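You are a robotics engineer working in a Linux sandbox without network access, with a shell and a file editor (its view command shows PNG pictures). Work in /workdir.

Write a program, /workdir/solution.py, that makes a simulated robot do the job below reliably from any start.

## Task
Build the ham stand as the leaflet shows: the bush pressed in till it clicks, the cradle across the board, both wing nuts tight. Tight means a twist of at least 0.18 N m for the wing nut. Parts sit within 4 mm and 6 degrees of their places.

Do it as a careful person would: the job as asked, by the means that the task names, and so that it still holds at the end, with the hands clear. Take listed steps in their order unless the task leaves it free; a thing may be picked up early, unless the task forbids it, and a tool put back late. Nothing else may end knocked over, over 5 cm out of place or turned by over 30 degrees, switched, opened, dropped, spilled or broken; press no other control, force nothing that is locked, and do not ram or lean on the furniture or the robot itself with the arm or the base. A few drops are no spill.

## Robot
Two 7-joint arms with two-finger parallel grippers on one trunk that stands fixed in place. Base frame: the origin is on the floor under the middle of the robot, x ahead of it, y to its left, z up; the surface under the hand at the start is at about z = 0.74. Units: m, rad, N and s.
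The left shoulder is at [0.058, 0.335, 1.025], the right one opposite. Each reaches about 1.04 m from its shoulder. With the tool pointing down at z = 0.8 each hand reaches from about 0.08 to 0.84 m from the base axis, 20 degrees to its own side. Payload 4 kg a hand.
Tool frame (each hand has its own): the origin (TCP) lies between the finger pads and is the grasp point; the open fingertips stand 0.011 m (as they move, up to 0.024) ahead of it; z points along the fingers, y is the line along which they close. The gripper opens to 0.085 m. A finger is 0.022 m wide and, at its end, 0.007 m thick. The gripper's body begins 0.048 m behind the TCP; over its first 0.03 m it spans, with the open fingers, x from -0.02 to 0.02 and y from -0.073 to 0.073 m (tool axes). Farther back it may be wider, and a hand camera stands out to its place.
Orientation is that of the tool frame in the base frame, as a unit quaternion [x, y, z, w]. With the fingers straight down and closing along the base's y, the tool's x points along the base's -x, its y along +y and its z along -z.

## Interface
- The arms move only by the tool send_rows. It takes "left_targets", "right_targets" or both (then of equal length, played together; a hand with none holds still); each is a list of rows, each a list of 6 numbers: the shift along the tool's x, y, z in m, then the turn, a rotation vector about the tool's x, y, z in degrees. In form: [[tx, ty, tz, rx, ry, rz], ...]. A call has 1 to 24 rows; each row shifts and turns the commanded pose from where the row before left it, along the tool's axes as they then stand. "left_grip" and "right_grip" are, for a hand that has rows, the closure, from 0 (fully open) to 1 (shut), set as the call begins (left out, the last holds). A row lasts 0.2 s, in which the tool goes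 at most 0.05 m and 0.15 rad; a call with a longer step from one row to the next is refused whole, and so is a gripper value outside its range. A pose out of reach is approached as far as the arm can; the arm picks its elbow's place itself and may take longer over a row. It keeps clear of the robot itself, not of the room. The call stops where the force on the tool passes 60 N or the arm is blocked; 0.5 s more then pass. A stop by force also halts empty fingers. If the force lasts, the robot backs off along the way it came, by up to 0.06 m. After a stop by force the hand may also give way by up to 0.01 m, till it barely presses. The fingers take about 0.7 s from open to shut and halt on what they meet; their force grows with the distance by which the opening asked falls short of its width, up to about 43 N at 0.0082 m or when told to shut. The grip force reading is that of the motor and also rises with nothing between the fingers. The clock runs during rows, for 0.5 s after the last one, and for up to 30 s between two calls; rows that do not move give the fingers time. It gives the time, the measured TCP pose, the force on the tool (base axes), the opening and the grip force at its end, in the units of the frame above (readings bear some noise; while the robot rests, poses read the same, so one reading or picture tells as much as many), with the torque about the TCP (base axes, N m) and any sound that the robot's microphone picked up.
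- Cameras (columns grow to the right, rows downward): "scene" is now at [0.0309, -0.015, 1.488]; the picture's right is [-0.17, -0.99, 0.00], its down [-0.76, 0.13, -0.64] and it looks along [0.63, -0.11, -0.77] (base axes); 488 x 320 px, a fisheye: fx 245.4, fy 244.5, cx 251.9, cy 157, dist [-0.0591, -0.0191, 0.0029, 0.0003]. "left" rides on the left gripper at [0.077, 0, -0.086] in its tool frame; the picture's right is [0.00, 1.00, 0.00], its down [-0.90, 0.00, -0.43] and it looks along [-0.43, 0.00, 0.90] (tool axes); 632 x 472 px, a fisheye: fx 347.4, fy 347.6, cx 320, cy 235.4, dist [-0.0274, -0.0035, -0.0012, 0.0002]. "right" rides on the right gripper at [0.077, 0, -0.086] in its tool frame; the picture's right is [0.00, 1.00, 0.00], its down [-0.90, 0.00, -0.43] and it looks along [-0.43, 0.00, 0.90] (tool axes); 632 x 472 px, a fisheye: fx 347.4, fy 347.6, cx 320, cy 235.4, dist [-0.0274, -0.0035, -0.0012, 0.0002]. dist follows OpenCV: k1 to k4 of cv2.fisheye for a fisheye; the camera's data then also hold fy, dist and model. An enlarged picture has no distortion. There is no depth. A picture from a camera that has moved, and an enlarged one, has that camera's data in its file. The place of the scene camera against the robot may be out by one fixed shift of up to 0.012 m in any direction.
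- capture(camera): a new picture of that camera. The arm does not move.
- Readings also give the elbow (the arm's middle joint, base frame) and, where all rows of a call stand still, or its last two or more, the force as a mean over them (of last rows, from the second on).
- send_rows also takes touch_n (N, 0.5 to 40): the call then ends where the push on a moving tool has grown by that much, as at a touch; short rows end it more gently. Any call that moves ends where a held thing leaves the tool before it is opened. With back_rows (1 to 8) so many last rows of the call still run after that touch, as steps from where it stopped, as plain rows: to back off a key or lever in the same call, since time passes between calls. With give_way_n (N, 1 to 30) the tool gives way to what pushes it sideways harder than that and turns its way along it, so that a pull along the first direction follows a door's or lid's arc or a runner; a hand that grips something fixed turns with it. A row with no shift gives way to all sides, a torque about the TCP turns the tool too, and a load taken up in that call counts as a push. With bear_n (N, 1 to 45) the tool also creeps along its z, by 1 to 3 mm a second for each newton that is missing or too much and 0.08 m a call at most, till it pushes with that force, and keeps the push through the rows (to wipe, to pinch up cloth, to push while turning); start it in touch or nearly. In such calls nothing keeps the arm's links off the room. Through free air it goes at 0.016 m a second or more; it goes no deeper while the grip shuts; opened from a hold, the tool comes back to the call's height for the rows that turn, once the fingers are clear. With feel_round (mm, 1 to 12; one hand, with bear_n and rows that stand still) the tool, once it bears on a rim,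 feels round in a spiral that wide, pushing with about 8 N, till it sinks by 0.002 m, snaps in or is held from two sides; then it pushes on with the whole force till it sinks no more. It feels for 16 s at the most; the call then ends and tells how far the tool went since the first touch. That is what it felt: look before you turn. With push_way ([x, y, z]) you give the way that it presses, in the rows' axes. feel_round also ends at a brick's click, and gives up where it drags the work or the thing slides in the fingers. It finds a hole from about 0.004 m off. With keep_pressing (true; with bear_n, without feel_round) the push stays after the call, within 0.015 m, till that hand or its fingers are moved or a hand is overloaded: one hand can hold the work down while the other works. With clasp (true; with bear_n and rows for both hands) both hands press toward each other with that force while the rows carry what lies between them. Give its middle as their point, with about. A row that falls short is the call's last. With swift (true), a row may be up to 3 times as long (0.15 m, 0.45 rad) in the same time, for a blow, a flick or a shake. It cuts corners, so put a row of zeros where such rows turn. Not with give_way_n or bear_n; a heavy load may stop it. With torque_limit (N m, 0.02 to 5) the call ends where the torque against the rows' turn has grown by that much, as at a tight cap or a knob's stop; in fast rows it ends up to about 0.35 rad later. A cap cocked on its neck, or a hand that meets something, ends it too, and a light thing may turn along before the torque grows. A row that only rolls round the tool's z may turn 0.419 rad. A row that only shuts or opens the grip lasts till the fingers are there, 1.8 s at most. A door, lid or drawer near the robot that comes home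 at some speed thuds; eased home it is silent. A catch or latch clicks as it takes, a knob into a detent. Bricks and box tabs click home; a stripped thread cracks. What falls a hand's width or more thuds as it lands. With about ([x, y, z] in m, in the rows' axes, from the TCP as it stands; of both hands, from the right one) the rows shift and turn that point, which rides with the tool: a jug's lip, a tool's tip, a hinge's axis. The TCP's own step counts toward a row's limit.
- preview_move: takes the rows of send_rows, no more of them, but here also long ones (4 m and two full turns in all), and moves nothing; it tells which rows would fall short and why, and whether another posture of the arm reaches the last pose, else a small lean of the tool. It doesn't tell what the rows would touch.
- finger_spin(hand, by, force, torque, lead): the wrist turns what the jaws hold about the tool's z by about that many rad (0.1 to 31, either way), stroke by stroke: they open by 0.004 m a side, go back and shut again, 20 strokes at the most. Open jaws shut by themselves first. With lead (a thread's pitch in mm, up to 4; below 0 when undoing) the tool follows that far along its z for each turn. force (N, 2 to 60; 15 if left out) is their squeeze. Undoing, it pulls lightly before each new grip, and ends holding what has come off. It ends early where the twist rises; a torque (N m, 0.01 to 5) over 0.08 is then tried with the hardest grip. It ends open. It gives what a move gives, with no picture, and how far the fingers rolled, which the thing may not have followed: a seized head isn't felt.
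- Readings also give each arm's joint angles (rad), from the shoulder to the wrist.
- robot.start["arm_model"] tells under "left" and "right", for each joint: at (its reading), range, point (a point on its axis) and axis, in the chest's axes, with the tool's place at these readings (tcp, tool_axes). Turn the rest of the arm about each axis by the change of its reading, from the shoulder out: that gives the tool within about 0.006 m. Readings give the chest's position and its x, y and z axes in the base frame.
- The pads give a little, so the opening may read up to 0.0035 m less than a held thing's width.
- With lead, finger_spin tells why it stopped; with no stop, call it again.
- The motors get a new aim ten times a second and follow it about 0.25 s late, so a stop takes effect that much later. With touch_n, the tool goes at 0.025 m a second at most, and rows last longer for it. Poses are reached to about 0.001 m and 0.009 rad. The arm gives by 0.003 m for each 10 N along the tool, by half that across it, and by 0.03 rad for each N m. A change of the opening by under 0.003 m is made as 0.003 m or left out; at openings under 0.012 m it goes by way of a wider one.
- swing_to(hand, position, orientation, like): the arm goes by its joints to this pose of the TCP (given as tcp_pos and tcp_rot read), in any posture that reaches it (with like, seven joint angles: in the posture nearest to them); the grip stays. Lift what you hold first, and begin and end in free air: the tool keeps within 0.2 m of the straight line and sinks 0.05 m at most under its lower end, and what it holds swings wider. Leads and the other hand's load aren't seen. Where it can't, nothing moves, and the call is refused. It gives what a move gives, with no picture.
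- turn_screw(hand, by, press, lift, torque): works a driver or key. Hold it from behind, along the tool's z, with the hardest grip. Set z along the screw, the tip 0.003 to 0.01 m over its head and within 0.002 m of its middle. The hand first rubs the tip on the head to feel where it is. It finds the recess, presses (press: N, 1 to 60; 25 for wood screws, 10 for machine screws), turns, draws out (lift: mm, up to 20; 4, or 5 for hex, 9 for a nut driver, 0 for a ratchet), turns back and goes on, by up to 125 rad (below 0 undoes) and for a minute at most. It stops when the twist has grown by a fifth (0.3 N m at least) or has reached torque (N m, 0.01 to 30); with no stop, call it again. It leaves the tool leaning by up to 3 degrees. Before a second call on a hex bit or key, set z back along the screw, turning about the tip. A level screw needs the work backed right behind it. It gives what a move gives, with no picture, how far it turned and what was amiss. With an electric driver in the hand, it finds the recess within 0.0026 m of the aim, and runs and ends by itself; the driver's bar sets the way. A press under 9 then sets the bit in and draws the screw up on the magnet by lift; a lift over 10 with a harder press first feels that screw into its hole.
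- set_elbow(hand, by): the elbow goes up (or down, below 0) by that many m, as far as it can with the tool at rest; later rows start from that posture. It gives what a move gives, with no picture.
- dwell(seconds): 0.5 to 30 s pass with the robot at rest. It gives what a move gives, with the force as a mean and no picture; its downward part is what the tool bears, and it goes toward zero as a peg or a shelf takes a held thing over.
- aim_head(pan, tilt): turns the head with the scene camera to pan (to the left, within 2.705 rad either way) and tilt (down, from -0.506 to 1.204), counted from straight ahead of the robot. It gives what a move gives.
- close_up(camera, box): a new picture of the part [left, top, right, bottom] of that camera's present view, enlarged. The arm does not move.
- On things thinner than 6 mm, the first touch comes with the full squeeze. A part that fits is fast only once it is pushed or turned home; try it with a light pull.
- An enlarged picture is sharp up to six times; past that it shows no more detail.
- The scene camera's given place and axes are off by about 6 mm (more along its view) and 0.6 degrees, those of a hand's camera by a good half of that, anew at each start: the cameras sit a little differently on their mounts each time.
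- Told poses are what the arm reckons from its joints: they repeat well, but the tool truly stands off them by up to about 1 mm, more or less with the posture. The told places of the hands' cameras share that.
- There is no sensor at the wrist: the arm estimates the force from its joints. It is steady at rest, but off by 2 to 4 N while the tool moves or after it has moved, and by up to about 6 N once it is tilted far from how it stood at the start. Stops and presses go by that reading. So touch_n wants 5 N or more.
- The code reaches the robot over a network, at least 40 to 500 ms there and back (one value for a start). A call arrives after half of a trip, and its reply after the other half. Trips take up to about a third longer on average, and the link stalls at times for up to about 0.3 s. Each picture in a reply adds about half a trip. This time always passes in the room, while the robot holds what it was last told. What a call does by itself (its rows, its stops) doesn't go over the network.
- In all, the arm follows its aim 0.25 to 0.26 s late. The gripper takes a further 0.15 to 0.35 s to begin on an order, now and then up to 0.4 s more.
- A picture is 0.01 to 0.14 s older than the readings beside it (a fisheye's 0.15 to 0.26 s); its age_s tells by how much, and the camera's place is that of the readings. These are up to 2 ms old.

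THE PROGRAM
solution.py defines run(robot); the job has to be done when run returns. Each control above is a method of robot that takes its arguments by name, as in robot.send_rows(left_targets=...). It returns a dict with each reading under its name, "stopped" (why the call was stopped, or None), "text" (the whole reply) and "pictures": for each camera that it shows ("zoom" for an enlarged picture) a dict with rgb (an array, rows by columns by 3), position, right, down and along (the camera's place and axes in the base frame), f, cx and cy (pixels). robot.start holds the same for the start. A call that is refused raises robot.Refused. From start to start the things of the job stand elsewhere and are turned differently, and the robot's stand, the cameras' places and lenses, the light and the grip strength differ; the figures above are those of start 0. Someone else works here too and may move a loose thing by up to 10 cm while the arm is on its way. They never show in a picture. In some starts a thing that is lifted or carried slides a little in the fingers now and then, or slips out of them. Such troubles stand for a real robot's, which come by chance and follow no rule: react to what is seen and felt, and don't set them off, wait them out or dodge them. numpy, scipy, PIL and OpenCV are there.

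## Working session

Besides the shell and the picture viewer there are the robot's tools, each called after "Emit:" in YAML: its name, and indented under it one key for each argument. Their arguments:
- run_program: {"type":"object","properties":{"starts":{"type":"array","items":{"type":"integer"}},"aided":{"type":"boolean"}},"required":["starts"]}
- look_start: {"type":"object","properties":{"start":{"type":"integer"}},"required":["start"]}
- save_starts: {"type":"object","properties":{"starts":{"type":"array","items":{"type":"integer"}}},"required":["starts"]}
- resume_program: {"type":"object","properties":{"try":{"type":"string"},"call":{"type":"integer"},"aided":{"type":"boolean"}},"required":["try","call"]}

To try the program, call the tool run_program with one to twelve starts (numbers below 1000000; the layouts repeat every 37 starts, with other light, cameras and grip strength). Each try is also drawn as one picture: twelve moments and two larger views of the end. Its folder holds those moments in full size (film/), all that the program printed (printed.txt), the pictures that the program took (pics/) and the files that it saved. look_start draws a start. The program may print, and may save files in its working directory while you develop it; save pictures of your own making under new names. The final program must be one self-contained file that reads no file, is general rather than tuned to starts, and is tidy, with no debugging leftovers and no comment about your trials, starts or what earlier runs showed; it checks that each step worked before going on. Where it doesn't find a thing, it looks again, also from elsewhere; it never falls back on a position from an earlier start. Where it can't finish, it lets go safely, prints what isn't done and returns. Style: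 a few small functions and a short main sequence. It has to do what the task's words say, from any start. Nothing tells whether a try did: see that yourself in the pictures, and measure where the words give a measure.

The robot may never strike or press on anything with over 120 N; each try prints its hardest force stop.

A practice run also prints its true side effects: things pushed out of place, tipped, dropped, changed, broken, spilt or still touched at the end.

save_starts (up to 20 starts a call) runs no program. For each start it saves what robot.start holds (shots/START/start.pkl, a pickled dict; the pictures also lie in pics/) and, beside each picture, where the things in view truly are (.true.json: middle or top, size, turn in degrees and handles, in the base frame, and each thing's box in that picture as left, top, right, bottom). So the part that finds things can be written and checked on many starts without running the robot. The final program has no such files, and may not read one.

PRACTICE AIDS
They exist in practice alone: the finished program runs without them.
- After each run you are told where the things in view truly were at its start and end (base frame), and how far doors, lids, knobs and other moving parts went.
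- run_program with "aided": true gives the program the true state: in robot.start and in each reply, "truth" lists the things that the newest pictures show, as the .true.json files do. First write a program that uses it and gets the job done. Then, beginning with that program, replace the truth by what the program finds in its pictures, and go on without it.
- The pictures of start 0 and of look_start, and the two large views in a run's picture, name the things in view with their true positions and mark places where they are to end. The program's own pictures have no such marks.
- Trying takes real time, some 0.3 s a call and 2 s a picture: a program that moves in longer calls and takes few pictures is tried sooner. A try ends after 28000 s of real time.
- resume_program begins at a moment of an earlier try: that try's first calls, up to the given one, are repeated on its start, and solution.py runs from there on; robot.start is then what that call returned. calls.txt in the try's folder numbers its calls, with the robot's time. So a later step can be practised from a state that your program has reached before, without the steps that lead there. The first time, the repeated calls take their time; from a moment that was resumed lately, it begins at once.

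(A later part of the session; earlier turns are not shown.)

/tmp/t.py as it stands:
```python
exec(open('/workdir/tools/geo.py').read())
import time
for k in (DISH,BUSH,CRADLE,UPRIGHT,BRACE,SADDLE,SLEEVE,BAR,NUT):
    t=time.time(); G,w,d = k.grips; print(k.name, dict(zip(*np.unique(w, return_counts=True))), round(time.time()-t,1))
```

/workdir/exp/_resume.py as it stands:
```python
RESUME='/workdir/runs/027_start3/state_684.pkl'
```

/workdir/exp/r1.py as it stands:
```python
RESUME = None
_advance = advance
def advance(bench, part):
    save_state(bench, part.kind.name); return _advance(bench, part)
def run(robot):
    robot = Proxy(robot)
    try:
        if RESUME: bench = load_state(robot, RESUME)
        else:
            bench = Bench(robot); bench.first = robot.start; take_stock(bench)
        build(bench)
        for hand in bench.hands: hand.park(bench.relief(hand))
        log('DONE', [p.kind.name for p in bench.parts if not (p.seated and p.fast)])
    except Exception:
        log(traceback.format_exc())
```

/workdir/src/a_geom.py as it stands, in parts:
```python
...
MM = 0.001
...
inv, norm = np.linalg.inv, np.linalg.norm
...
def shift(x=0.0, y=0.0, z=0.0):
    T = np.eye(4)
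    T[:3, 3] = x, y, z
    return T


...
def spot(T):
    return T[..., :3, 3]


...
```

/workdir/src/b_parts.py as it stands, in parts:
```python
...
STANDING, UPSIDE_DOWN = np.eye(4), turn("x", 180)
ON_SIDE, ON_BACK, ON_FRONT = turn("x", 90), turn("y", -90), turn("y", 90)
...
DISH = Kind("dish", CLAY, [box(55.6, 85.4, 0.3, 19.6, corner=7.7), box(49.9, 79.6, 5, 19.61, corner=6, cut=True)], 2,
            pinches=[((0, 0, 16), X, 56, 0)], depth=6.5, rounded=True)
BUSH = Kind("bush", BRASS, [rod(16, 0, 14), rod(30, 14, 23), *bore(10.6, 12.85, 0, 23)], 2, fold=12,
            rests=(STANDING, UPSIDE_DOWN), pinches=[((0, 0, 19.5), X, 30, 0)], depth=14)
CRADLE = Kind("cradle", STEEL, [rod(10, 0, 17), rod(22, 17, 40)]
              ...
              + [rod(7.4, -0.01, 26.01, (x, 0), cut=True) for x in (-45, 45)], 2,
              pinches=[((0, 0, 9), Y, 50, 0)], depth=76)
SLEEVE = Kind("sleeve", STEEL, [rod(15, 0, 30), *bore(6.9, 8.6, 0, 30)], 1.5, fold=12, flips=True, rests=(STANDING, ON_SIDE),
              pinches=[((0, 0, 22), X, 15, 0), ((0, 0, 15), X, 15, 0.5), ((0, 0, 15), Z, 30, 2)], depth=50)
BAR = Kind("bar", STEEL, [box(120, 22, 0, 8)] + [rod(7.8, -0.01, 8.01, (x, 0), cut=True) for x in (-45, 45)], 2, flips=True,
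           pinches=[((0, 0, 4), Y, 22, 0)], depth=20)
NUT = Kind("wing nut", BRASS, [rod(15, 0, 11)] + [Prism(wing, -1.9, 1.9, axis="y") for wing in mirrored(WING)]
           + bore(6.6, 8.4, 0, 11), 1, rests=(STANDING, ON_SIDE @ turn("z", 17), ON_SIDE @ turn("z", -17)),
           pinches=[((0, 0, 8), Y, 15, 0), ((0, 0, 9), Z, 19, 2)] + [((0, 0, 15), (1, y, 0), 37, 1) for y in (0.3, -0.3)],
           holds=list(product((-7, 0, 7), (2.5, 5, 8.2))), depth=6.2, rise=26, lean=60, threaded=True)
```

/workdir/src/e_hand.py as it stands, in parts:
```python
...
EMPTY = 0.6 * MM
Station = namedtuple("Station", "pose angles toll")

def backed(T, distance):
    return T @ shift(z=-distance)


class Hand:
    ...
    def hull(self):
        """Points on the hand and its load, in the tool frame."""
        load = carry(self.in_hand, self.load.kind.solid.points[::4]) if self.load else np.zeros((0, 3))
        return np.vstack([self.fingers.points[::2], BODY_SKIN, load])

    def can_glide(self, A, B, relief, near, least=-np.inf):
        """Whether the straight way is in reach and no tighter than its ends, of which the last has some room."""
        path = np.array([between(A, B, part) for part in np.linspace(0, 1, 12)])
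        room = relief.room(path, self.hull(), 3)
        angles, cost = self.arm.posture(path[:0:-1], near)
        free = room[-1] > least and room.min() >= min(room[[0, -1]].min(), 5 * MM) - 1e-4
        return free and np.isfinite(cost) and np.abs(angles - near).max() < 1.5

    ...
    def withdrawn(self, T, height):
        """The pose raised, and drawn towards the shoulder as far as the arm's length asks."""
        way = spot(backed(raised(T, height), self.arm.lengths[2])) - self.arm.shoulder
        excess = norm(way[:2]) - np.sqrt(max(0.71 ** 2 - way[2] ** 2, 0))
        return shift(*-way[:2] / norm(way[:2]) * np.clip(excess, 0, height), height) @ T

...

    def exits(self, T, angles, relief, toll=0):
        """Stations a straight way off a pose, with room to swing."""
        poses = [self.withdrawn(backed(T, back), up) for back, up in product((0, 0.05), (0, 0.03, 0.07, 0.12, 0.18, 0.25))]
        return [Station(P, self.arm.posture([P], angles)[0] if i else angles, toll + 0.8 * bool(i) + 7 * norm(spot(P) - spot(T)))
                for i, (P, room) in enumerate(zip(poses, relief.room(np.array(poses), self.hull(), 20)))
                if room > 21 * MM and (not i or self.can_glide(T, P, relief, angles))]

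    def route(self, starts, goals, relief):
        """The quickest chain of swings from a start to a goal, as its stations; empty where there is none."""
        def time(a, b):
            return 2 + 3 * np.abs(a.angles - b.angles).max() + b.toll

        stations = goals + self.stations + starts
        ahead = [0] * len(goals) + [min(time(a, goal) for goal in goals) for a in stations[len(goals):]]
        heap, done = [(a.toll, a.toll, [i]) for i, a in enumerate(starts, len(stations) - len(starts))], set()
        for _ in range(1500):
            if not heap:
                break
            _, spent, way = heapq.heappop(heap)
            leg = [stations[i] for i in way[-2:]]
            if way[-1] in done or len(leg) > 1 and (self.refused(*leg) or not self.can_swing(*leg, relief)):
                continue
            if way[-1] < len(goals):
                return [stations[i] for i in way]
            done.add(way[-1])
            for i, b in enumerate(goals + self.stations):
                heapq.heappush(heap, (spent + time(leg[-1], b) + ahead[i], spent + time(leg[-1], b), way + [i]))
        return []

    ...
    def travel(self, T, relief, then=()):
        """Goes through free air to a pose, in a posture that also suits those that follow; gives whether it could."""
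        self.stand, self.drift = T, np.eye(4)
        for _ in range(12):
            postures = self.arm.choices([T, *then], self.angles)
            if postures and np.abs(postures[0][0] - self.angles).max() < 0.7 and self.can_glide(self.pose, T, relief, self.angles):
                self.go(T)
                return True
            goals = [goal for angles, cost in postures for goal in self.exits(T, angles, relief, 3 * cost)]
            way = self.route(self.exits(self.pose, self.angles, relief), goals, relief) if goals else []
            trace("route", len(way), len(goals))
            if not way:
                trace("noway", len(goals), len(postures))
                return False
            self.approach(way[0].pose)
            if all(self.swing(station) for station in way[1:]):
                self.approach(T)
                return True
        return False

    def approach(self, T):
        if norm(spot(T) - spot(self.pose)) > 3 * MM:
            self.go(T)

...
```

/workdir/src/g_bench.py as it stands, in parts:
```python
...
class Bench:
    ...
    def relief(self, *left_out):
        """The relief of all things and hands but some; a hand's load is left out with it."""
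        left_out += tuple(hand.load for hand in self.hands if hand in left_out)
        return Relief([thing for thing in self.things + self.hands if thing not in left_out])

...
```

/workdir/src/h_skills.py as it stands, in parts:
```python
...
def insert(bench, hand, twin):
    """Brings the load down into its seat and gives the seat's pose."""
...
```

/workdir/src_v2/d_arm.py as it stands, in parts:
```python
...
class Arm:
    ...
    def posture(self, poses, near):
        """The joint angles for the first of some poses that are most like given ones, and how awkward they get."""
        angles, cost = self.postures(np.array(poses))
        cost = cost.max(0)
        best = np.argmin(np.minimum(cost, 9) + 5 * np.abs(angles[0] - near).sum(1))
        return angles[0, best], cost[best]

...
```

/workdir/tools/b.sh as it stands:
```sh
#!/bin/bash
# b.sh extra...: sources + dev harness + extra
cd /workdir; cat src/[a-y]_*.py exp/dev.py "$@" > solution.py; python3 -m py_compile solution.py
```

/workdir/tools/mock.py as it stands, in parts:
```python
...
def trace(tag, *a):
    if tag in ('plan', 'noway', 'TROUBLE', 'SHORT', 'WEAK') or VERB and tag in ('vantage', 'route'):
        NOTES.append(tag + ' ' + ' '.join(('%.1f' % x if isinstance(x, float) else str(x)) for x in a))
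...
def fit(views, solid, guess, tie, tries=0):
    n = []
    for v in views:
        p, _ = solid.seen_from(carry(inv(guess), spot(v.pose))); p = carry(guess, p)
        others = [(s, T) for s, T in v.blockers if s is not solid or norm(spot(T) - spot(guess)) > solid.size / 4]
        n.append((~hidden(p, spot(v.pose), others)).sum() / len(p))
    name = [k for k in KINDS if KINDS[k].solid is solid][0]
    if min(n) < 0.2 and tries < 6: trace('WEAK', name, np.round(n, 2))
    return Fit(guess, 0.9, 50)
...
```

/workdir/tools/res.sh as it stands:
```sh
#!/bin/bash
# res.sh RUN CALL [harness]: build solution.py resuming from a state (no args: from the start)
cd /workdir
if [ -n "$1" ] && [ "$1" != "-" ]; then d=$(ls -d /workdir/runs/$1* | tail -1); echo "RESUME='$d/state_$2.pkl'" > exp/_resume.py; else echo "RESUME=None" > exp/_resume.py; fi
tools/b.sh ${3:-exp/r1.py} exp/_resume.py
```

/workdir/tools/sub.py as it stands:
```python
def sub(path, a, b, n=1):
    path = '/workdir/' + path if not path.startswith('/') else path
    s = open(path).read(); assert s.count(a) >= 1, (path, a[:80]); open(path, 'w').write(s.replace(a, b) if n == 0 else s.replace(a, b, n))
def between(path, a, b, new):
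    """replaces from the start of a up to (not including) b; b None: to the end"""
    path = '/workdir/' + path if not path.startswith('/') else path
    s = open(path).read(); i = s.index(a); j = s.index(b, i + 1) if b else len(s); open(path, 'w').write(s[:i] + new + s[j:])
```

View /workdir/view/a.png

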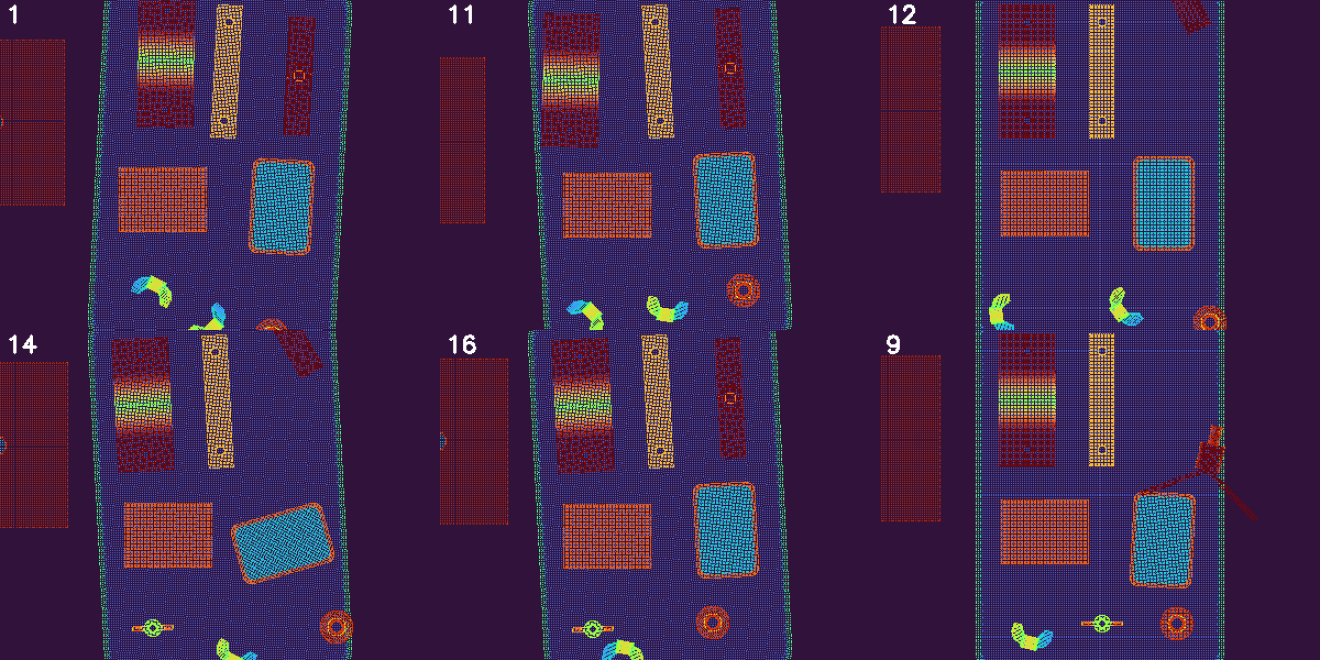

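```bash
cd /workdir; python3 - <<'EOF'
import sys; sys.path.insert(0, 'tools')
from sub import *
B, E = 'src/b_parts.py', 'src/e_hand.py'
sub(B, 'pinches=[((0, 0, 16), X, 56, 0)], depth=6.5', '''pinches=[((0, y, 16), X, 56, abs(y) / 20) for y in (0, 20, -20)] + [((0, 41.3, 16), Y, 3, 3)], depth=6.5''')
sub(B, 'rests=(STANDING, UPSIDE_DOWN), pinches=[((0, 0, 19.5), X, 30, 0)], depth=14)', 'rests=(STANDING, UPSIDE_DOWN, ON_SIDE), pinches=[((0, 0, 19.5), X, 30, 0), ((0, 0, 5), X, 16, 1)], depth=14)')
sub(B, 'pinches=[((0, 0, 9), Y, 50, 0)], depth=76', 'pinches=[((0, 0, 9), Y, 50, 0), ((20, 0, 17), Y, 50, 1)], depth=76')
sub(B, '((0, 0, 15), Z, 30, 2)]', '((4.5, 0, 15), Z, 30, 2)]')
sub(B, 'pinches=[((0, 0, 4), Y, 22, 0)], depth=20', 'pinches=[((0, 0, 4), Y, 22, 0), ((22, 0, 4), Y, 22, 1)], depth=20')
sub(B, '((0, 0, 9), Z, 19, 2)] + [((0, 0, 15), (1, y, 0), 37, 1) for y in (0.3, -0.3)],', '''((0, 0, 9), Z, 19, 2), ((0, 4.5, 5.5), Z, 11, 2)]
           + [((0, 0, 15), (1, y, 0), 37, 1) for y in (0.3, -0.3)],''')
sub(B, '[((0, y, 16), X, 56, abs(y) / 20) for y in (0, 20, -20)] + [((0, 41.3, 16), Y, 3, 3)]', '[((0, 0, 16), X, 56, 0), ((0, 20, 16), X, 56, 1), ((0, 41.3, 16), Y, 3, 3)]')
between(E, '    def exits(', '    def route', '''    def exits(self, T, angles, relief, moves, toll=0):
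        """Stations with room to swing that are a straight way off a pose: back, up and to the side."""
        poses = [shift(y=aside) @ self.withdrawn(backed(T, back), up) for back, up, aside in moves]
        return [Station(P, self.arm.posture([P], angles)[0] if i else angles, toll + 0.8 * bool(i) + 7 * norm(spot(P) - spot(T)))
                for i, (P, room) in enumerate(zip(poses, relief.room(np.array(poses), self.hull(), 20)))
                if room > 21 * MM and (not i or self.can_glide(T, P, relief, angles))]

''')
between(E, '            goals = [goal for angles', '            self.approach(way[0].pose)', '''            for moves in (PLAIN_EXITS, ALL_EXITS):
                goals = [goal for angles, cost in postures for goal in self.exits(T, angles, relief, moves, 3 * cost)]
                way = goals and self.route(self.exits(self.pose, self.angles, relief, moves), goals, relief)
                if way:
                    break
            else:
                trace("noway", len(goals), len(postures))
                return False
''')
sub(E, 'Station = namedtuple', '''PLAIN_EXITS = list(product((0, 0.05), (0, 0.03, 0.07, 0.12, 0.18, 0.25), [0]))
ALL_EXITS = list(product((0, 0.02, 0.04, 0.09), (0, 0.05, 0.11, 0.19), (0, -0.08, 0.08)))
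Station = namedtuple''')
sub('tools/mock.py', 'if min(n) < 0.2 and', 'if min(n) < 0.09 and')
EOF
python3 /tmp/t.py
(timeout 550 python3 tools/mock.py 1 2 5 9 11  > /tmp/m1.txt 2>&1 & timeout 550 python3 tools/mock.py 12 14 16 17 18 > /tmp/m2.txt 2>&1; wait); cat /tmp/m1.txt /tmp/m2.txt | cut -c1-330
```

```text
dish {np.int64(3): np.int64(136), np.int64(56): np.int64(714)} 1.1
bush {np.int64(16): np.int64(138), np.int64(30): np.int64(576)} 0.6
cradle {np.int64(4): np.int64(450), np.int64(22): np.int64(736)} 1.1
upright {np.int64(16): np.int64(314), np.int64(56): np.int64(409)} 1.7
brace {np.int64(12): np.int64(552), np.int64(58): np.int64(320), np.int64(79): np.int64(452)} 1.0
saddle {np.int64(50): np.int64(528)} 0.9
sleeve {np.int64(15): np.int64(1152), np.int64(30): np.int64(576)} 1.2
bar {np.int64(22): np.int64(712)} 0.6
wing nut {np.int64(11): np.int64(42), np.int64(15): np.int64(432), np.int64(19): np.int64(56), np.int64(37): np.int64(528)} 0.8
start 1 [0.575 0.07  0.767]
  total 968 s, cpu 35
start 2 [ 0.575 -0.03   0.767]
  total 839 s, cpu 20
start 5 [0.625 0.17  0.767]
  total 910 s, cpu 21
start 9 [0.625 0.02  0.767]
  total 837 s, cpu 22
start 11 [0.675 0.07  0.767]
  total 951 s, cpu 23
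start 12 [0.675 0.02  0.767]
  total 932 s, cpu 31
start 14 [ 0.625 -0.03   0.767]
  total 897 s, cpu 21
start 16 [0.575 0.02  0.767]
  total 858 s, cpu 21
start 17 [0.625 0.17  0.767]
  total 892 s, cpu 21
start 18 [0.675 0.07  0.767]
  total 991 s, cpu 24
```

```bash
cd /workdir; df -h /workdir | tail -1; du -sh runs runs/027_start3; tools/res.sh
```

```text
/dev/vda        252G  2.9G   79G   4% /
1.4G	runs
```

Emit:
run_program:
  starts: [0,1,2,5,9,11]
  aided: true

```text
start 0: the simulator could not run this start; take another

start 1: the program did not end by itself; ended at 50 s after 39 calls; force stops 0; side effects: none; picture: runs/030_start1/film.png
truly, at the start (base frame, m): ham stand board middle [0.575, 0.07, 0.753], turned -90.0 degrees; upright middle [0.506, 0.47, 0.752], turned -88.0 degrees; spacer sleeve middle [0.445, 0.32, 0.759], turned -88.0 degrees; upright middle [0.508, 0.384, 0.752], turned -88.0 degrees; spacer sleeve middle [0.575, 0.324, 0.759], turned -88.0 degrees; brace panel middle [0.504, -0.209, 0.758], turned 109.0 degrees; hoof saddle middle [0.631, -0.212, 0.757], turned -91.0 degrees; clamp bar middle [0.621, -0.267, 0.756], turned -93.0 degrees; hip cradle middle [0.617, -0.333, 0.783], turned -93.0 degrees; drip dish middle [0.498, -0.317, 0.754], turned -3.0 degrees; wing nut middle [0.423, -0.201, 0.751], turned -116.0 degrees; wing nut middle [0.391, -0.252, 0.751], turned 134.0 degrees; swivel bush middle [0.381, -0.308, 0.755], turned 76.0 degrees; green spares tray middle [0.536, -0.261, 0.751], turned -93.0 degrees; green parts tray middle [0.513, 0.406, 0.746], turned -88.0 degrees; ham stand leaflet middle [0.843, 0.001, 0.873], turned -84.0 degrees
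truly, at the end (base frame, m): ham stand board middle [0.575, 0.07, 0.753], turned -90.0 degrees; upright middle [0.506, 0.47, 0.752], turned -88.0 degrees; spacer sleeve middle [0.445, 0.32, 0.759], turned -88.0 degrees; upright middle [0.508, 0.384, 0.752], turned -88.0 degrees; spacer sleeve middle [0.575, 0.324, 0.759], turned -88.0 degrees; brace panel middle [0.504, -0.209, 0.758], turned 109.0 degrees; hoof saddle middle [0.631, -0.212, 0.757], turned -91.0 degrees; clamp bar middle [0.621, -0.267, 0.756], turned -93.0 degrees; hip cradle middle [0.617, -0.333, 0.783], turned -93.0 degrees; drip dish middle [0.498, -0.317, 0.754], turned -3.0 degrees; wing nut middle [0.423, -0.201, 0.751], turned -116.0 degrees; wing nut middle [0.391, -0.252, 0.751], turned 134.0 degrees; swivel bush middle [0.381, -0.308, 0.755], turned 76.0 degrees; green parts tray middle [0.513, 0.406, 0.746], turned -88.0 degrees; green spares tray middle [0.536, -0.261, 0.751], turned -93.0 degrees

start 2: the simulator could not run this start; take another

start 5: the simulator could not run this start; take another

start 9: the program did not end by itself; ended at 758 s after 408 calls; force stops 0; side effects: ham cheek0 is still touched; picture: runs/030_start9/film.png
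truly, at the start (base frame, m): ham stand board middle [0.625, 0.02, 0.753], turned -90.0 degrees; upright middle [0.578, 0.415, 0.752], turned -94.0 degrees; spacer sleeve middle [0.504, 0.272, 0.759], turned -94.0 degrees; upright middle [0.573, 0.329, 0.752], turned -94.0 degrees; spacer sleeve middle [0.634, 0.263, 0.759], turned -94.0 degrees; brace panel middle [0.54, -0.265, 0.758], turned 88.0 degrees; hoof saddle middle [0.66, -0.249, 0.757], turned -90.0 degrees; clamp bar middle [0.66, -0.317, 0.756], turned -90.0 degrees; hip cradle middle [0.599, -0.413, 0.763], turned 167.0 degrees; drip dish middle [0.533, -0.372, 0.754], turned -3.0 degrees; wing nut middle [0.444, -0.252, 0.751], turned 76.0 degrees; wing nut middle [0.457, -0.317, 0.754], turned -90.0 degrees; swivel bush middle [0.457, -0.385, 0.755], turned -90.0 degrees; green spares tray middle [0.575, -0.315, 0.751], turned -90.0 degrees; green parts tray middle [0.579, 0.351, 0.746], turned -94.0 degrees; ham stand leaflet middle [0.888, 0.001, 0.873], turned -97.0 degrees
truly, at the end (base frame, m): ham stand board middle [0.625, 0.02, 0.753], turned -90.0 degrees; upright middle [0.668, 0.154, 0.904], turned -90.0 degrees; spacer sleeve middle [0.504, 0.272, 0.759], turned -94.0 degrees; upright middle [0.573, 0.329, 0.752], turned -94.0 degrees; spacer sleeve middle [0.634, 0.263, 0.759], turned -94.0 degrees; brace panel middle [0.54, -0.265, 0.758], turned -120.0 degrees; hoof saddle middle [0.66, -0.249, 0.757], turned -90.0 degrees; clamp bar middle [0.66, -0.317, 0.756], turned -90.0 degrees; hip cradle middle [0.625, -0.105, 0.797], turned 90.0 degrees; drip dish middle [0.625, 0.029, 0.771], turned 90.0 degrees; wing nut middle [0.444, -0.254, 0.751], turned 76.0 degrees; wing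 nut middle [0.457, -0.317, 0.754], turned -90.0 degrees; swivel bush middle [0.625, -0.105, 0.765], turned -104.0 degrees; ham stand leaflet middle [0.888, 0.001, 0.873], turned -97.0 degrees; green parts tray middle [0.579, 0.351, 0.746], turned -94.0 degrees; green spares tray middle [0.575, -0.315, 0.751], turned -90.0 degrees
Mishap: the dish is not in its seat.
Mishap: the right arm finds no free way.
Mishap: the left arm finds no free way.

start 11: the program did not end by itself; ended at 41 s after 30 calls; force stops 0; side effects: none; picture: runs/030_start11/film.png
truly, at the start (base frame, m): ham stand board middle [0.675, 0.07, 0.753], turned -90.0 degrees; upright middle [0.608, 0.476, 0.752], turned -89.0 degrees; spacer sleeve middle [0.546, 0.327, 0.759], turned -89.0 degrees; upright middle [0.61, 0.39, 0.752], turned -89.0 degrees; spacer sleeve middle [0.676, 0.33, 0.759], turned -89.0 degrees; brace panel middle [0.616, -0.231, 0.758], turned 117.0 degrees; hoof saddle middle [0.73, -0.198, 0.757], turned -91.0 degrees; clamp bar middle [0.738, -0.277, 0.756], turned -87.0 degrees; hip cradle middle [0.741, -0.343, 0.783], turned -87.0 degrees; drip dish middle [0.621, -0.339, 0.754], turned 3.0 degrees; wing nut middle [0.516, -0.214, 0.751], turned -136.0 degrees; wing nut middle [0.521, -0.285, 0.751], turned 80.0 degrees; swivel bush middle [0.539, -0.355, 0.755], turned -87.0 degrees; green spares tray middle [0.653, -0.279, 0.751], turned -87.0 degrees; green parts tray middle [0.614, 0.412, 0.746], turned -89.0 degrees
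truly, at the end (base frame, m): ham stand board middle [0.675, 0.07, 0.753], turned -90.0 degrees; upright middle [0.608, 0.476, 0.752], turned -89.0 degrees; spacer sleeve middle [0.546, 0.327, 0.759], turned -89.0 degrees; upright middle [0.61, 0.39, 0.752], turned -89.0 degrees; spacer sleeve middle [0.676, 0.33, 0.759], turned -89.0 degrees; brace panel middle [0.616, -0.231, 0.758], turned 117.0 degrees; hoof saddle middle [0.73, -0.198, 0.757], turned -91.0 degrees; clamp bar middle [0.738, -0.277, 0.756], turned -87.0 degrees; hip cradle middle [0.741, -0.343, 0.783], turned -87.0 degrees; drip dish middle [0.621, -0.339, 0.754], turned 3.0 degrees; wing nut middle [0.516, -0.214, 0.751], turned -136.0 degrees; wing nut middle [0.521, -0.285, 0.751], turned 80.0 degrees; swivel bush middle [0.539, -0.355, 0.755], turned -87.0 degrees; green parts tray middle [0.614, 0.412, 0.746], turned -89.0 degrees; green spares tray middle [0.653, -0.279, 0.751], turned -87.0 degrees
```

```bash
cd /workdir; ls runs | tail -6
```

```text
030_start0
030_start1
030_start11
030_start2
030_start5
030_start9
```

```bash
cd /workdir; free -m; nproc; dmesg 2>/dev/null | tail -20; ls runs | tail -12; for d in runs/030_start*; do echo "== $d"; ls $d | head -20; tail -5 $d/printed.txt 2>/dev/null; done
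```

```text
               total        used        free      shared  buff/cache   available
Mem:            3984         338        3497          13         369        3645
Swap:              0           0           0
2
024_start3
025_start3
026_start3
027_start3
028_start3
029_start3
030_start0
030_start1
030_start11
030_start2
030_start5
030_start9
== runs/030_start0
log.txt
pics
printed.txt
solution.py
v001.pkl
v001_big.jpg
v002.pkl
v002_big.jpg
v003.pkl
v003_big.jpg
v004.pkl
v004_big.jpg
v005.pkl
v005_flat.jpg
v006.pkl
v006_measure.jpg
v007.pkl
v007_measure.jpg
v008.pkl
v008_measure.jpg
== runs/030_start1
calls.txt
film
film.png
log.txt
pics
printed.txt
solution.py
v001.pkl
v001_big.jpg
v002.pkl
v002_big.jpg
v003.pkl
v003_big.jpg
v004.pkl
v004_big.jpg
v005.pkl
v005_flat.jpg
v006.pkl
v006_measure.jpg
v007.pkl
== runs/030_start11
calls.txt
film
film.png
log.txt
pics
printed.txt
solution.py
v001.pkl
v001_big.jpg
v002.pkl
v002_big.jpg
v003.pkl
v003_big.jpg
v004.pkl
v004_big.jpg
v005.pkl
v005_flat.jpg
== runs/030_start2
log.txt
pics
printed.txt
solution.py
v001.pkl
v001_big.jpg
v002.pkl
v002_big.jpg
v003.pkl
v003_big.jpg
v004.pkl
v004_big.jpg
v005.pkl
v005_flat.jpg
v006.pkl
v006_measure.jpg
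v007.pkl
v007_measure.jpg
v008.pkl
v008_measure.jpg
== runs/030_start5
log.txt
pics
printed.txt
solution.py
state_106.pkl
state_141.pkl
state_176.pkl
state_185.pkl
state_225.pkl
state_248.pkl
state_257.pkl
state_298.pkl
state_323.pkl
v001.pkl
v001_big.jpg
v002.pkl
v002_big.jpg
v003.pkl
v003_big.jpg
v004.pkl
Mishap: the left arm finds no free way.
Mishap: the upright is not where it was.
== runs/030_start9
calls.txt
film
film.png
log.txt
pics
printed.txt
solution.py
state_146.pkl
state_194.pkl
state_228.pkl
state_235.pkl
state_244.pkl
state_266.pkl
state_285.pkl
state_323.pkl
state_348.pkl
v001.pkl
v001_big.jpg
v002.pkl
v002_big.jpg
Mishap: the dish is not in its seat.
Mishap: the right arm finds no free way.
Mishap: the left arm finds no free way.
```

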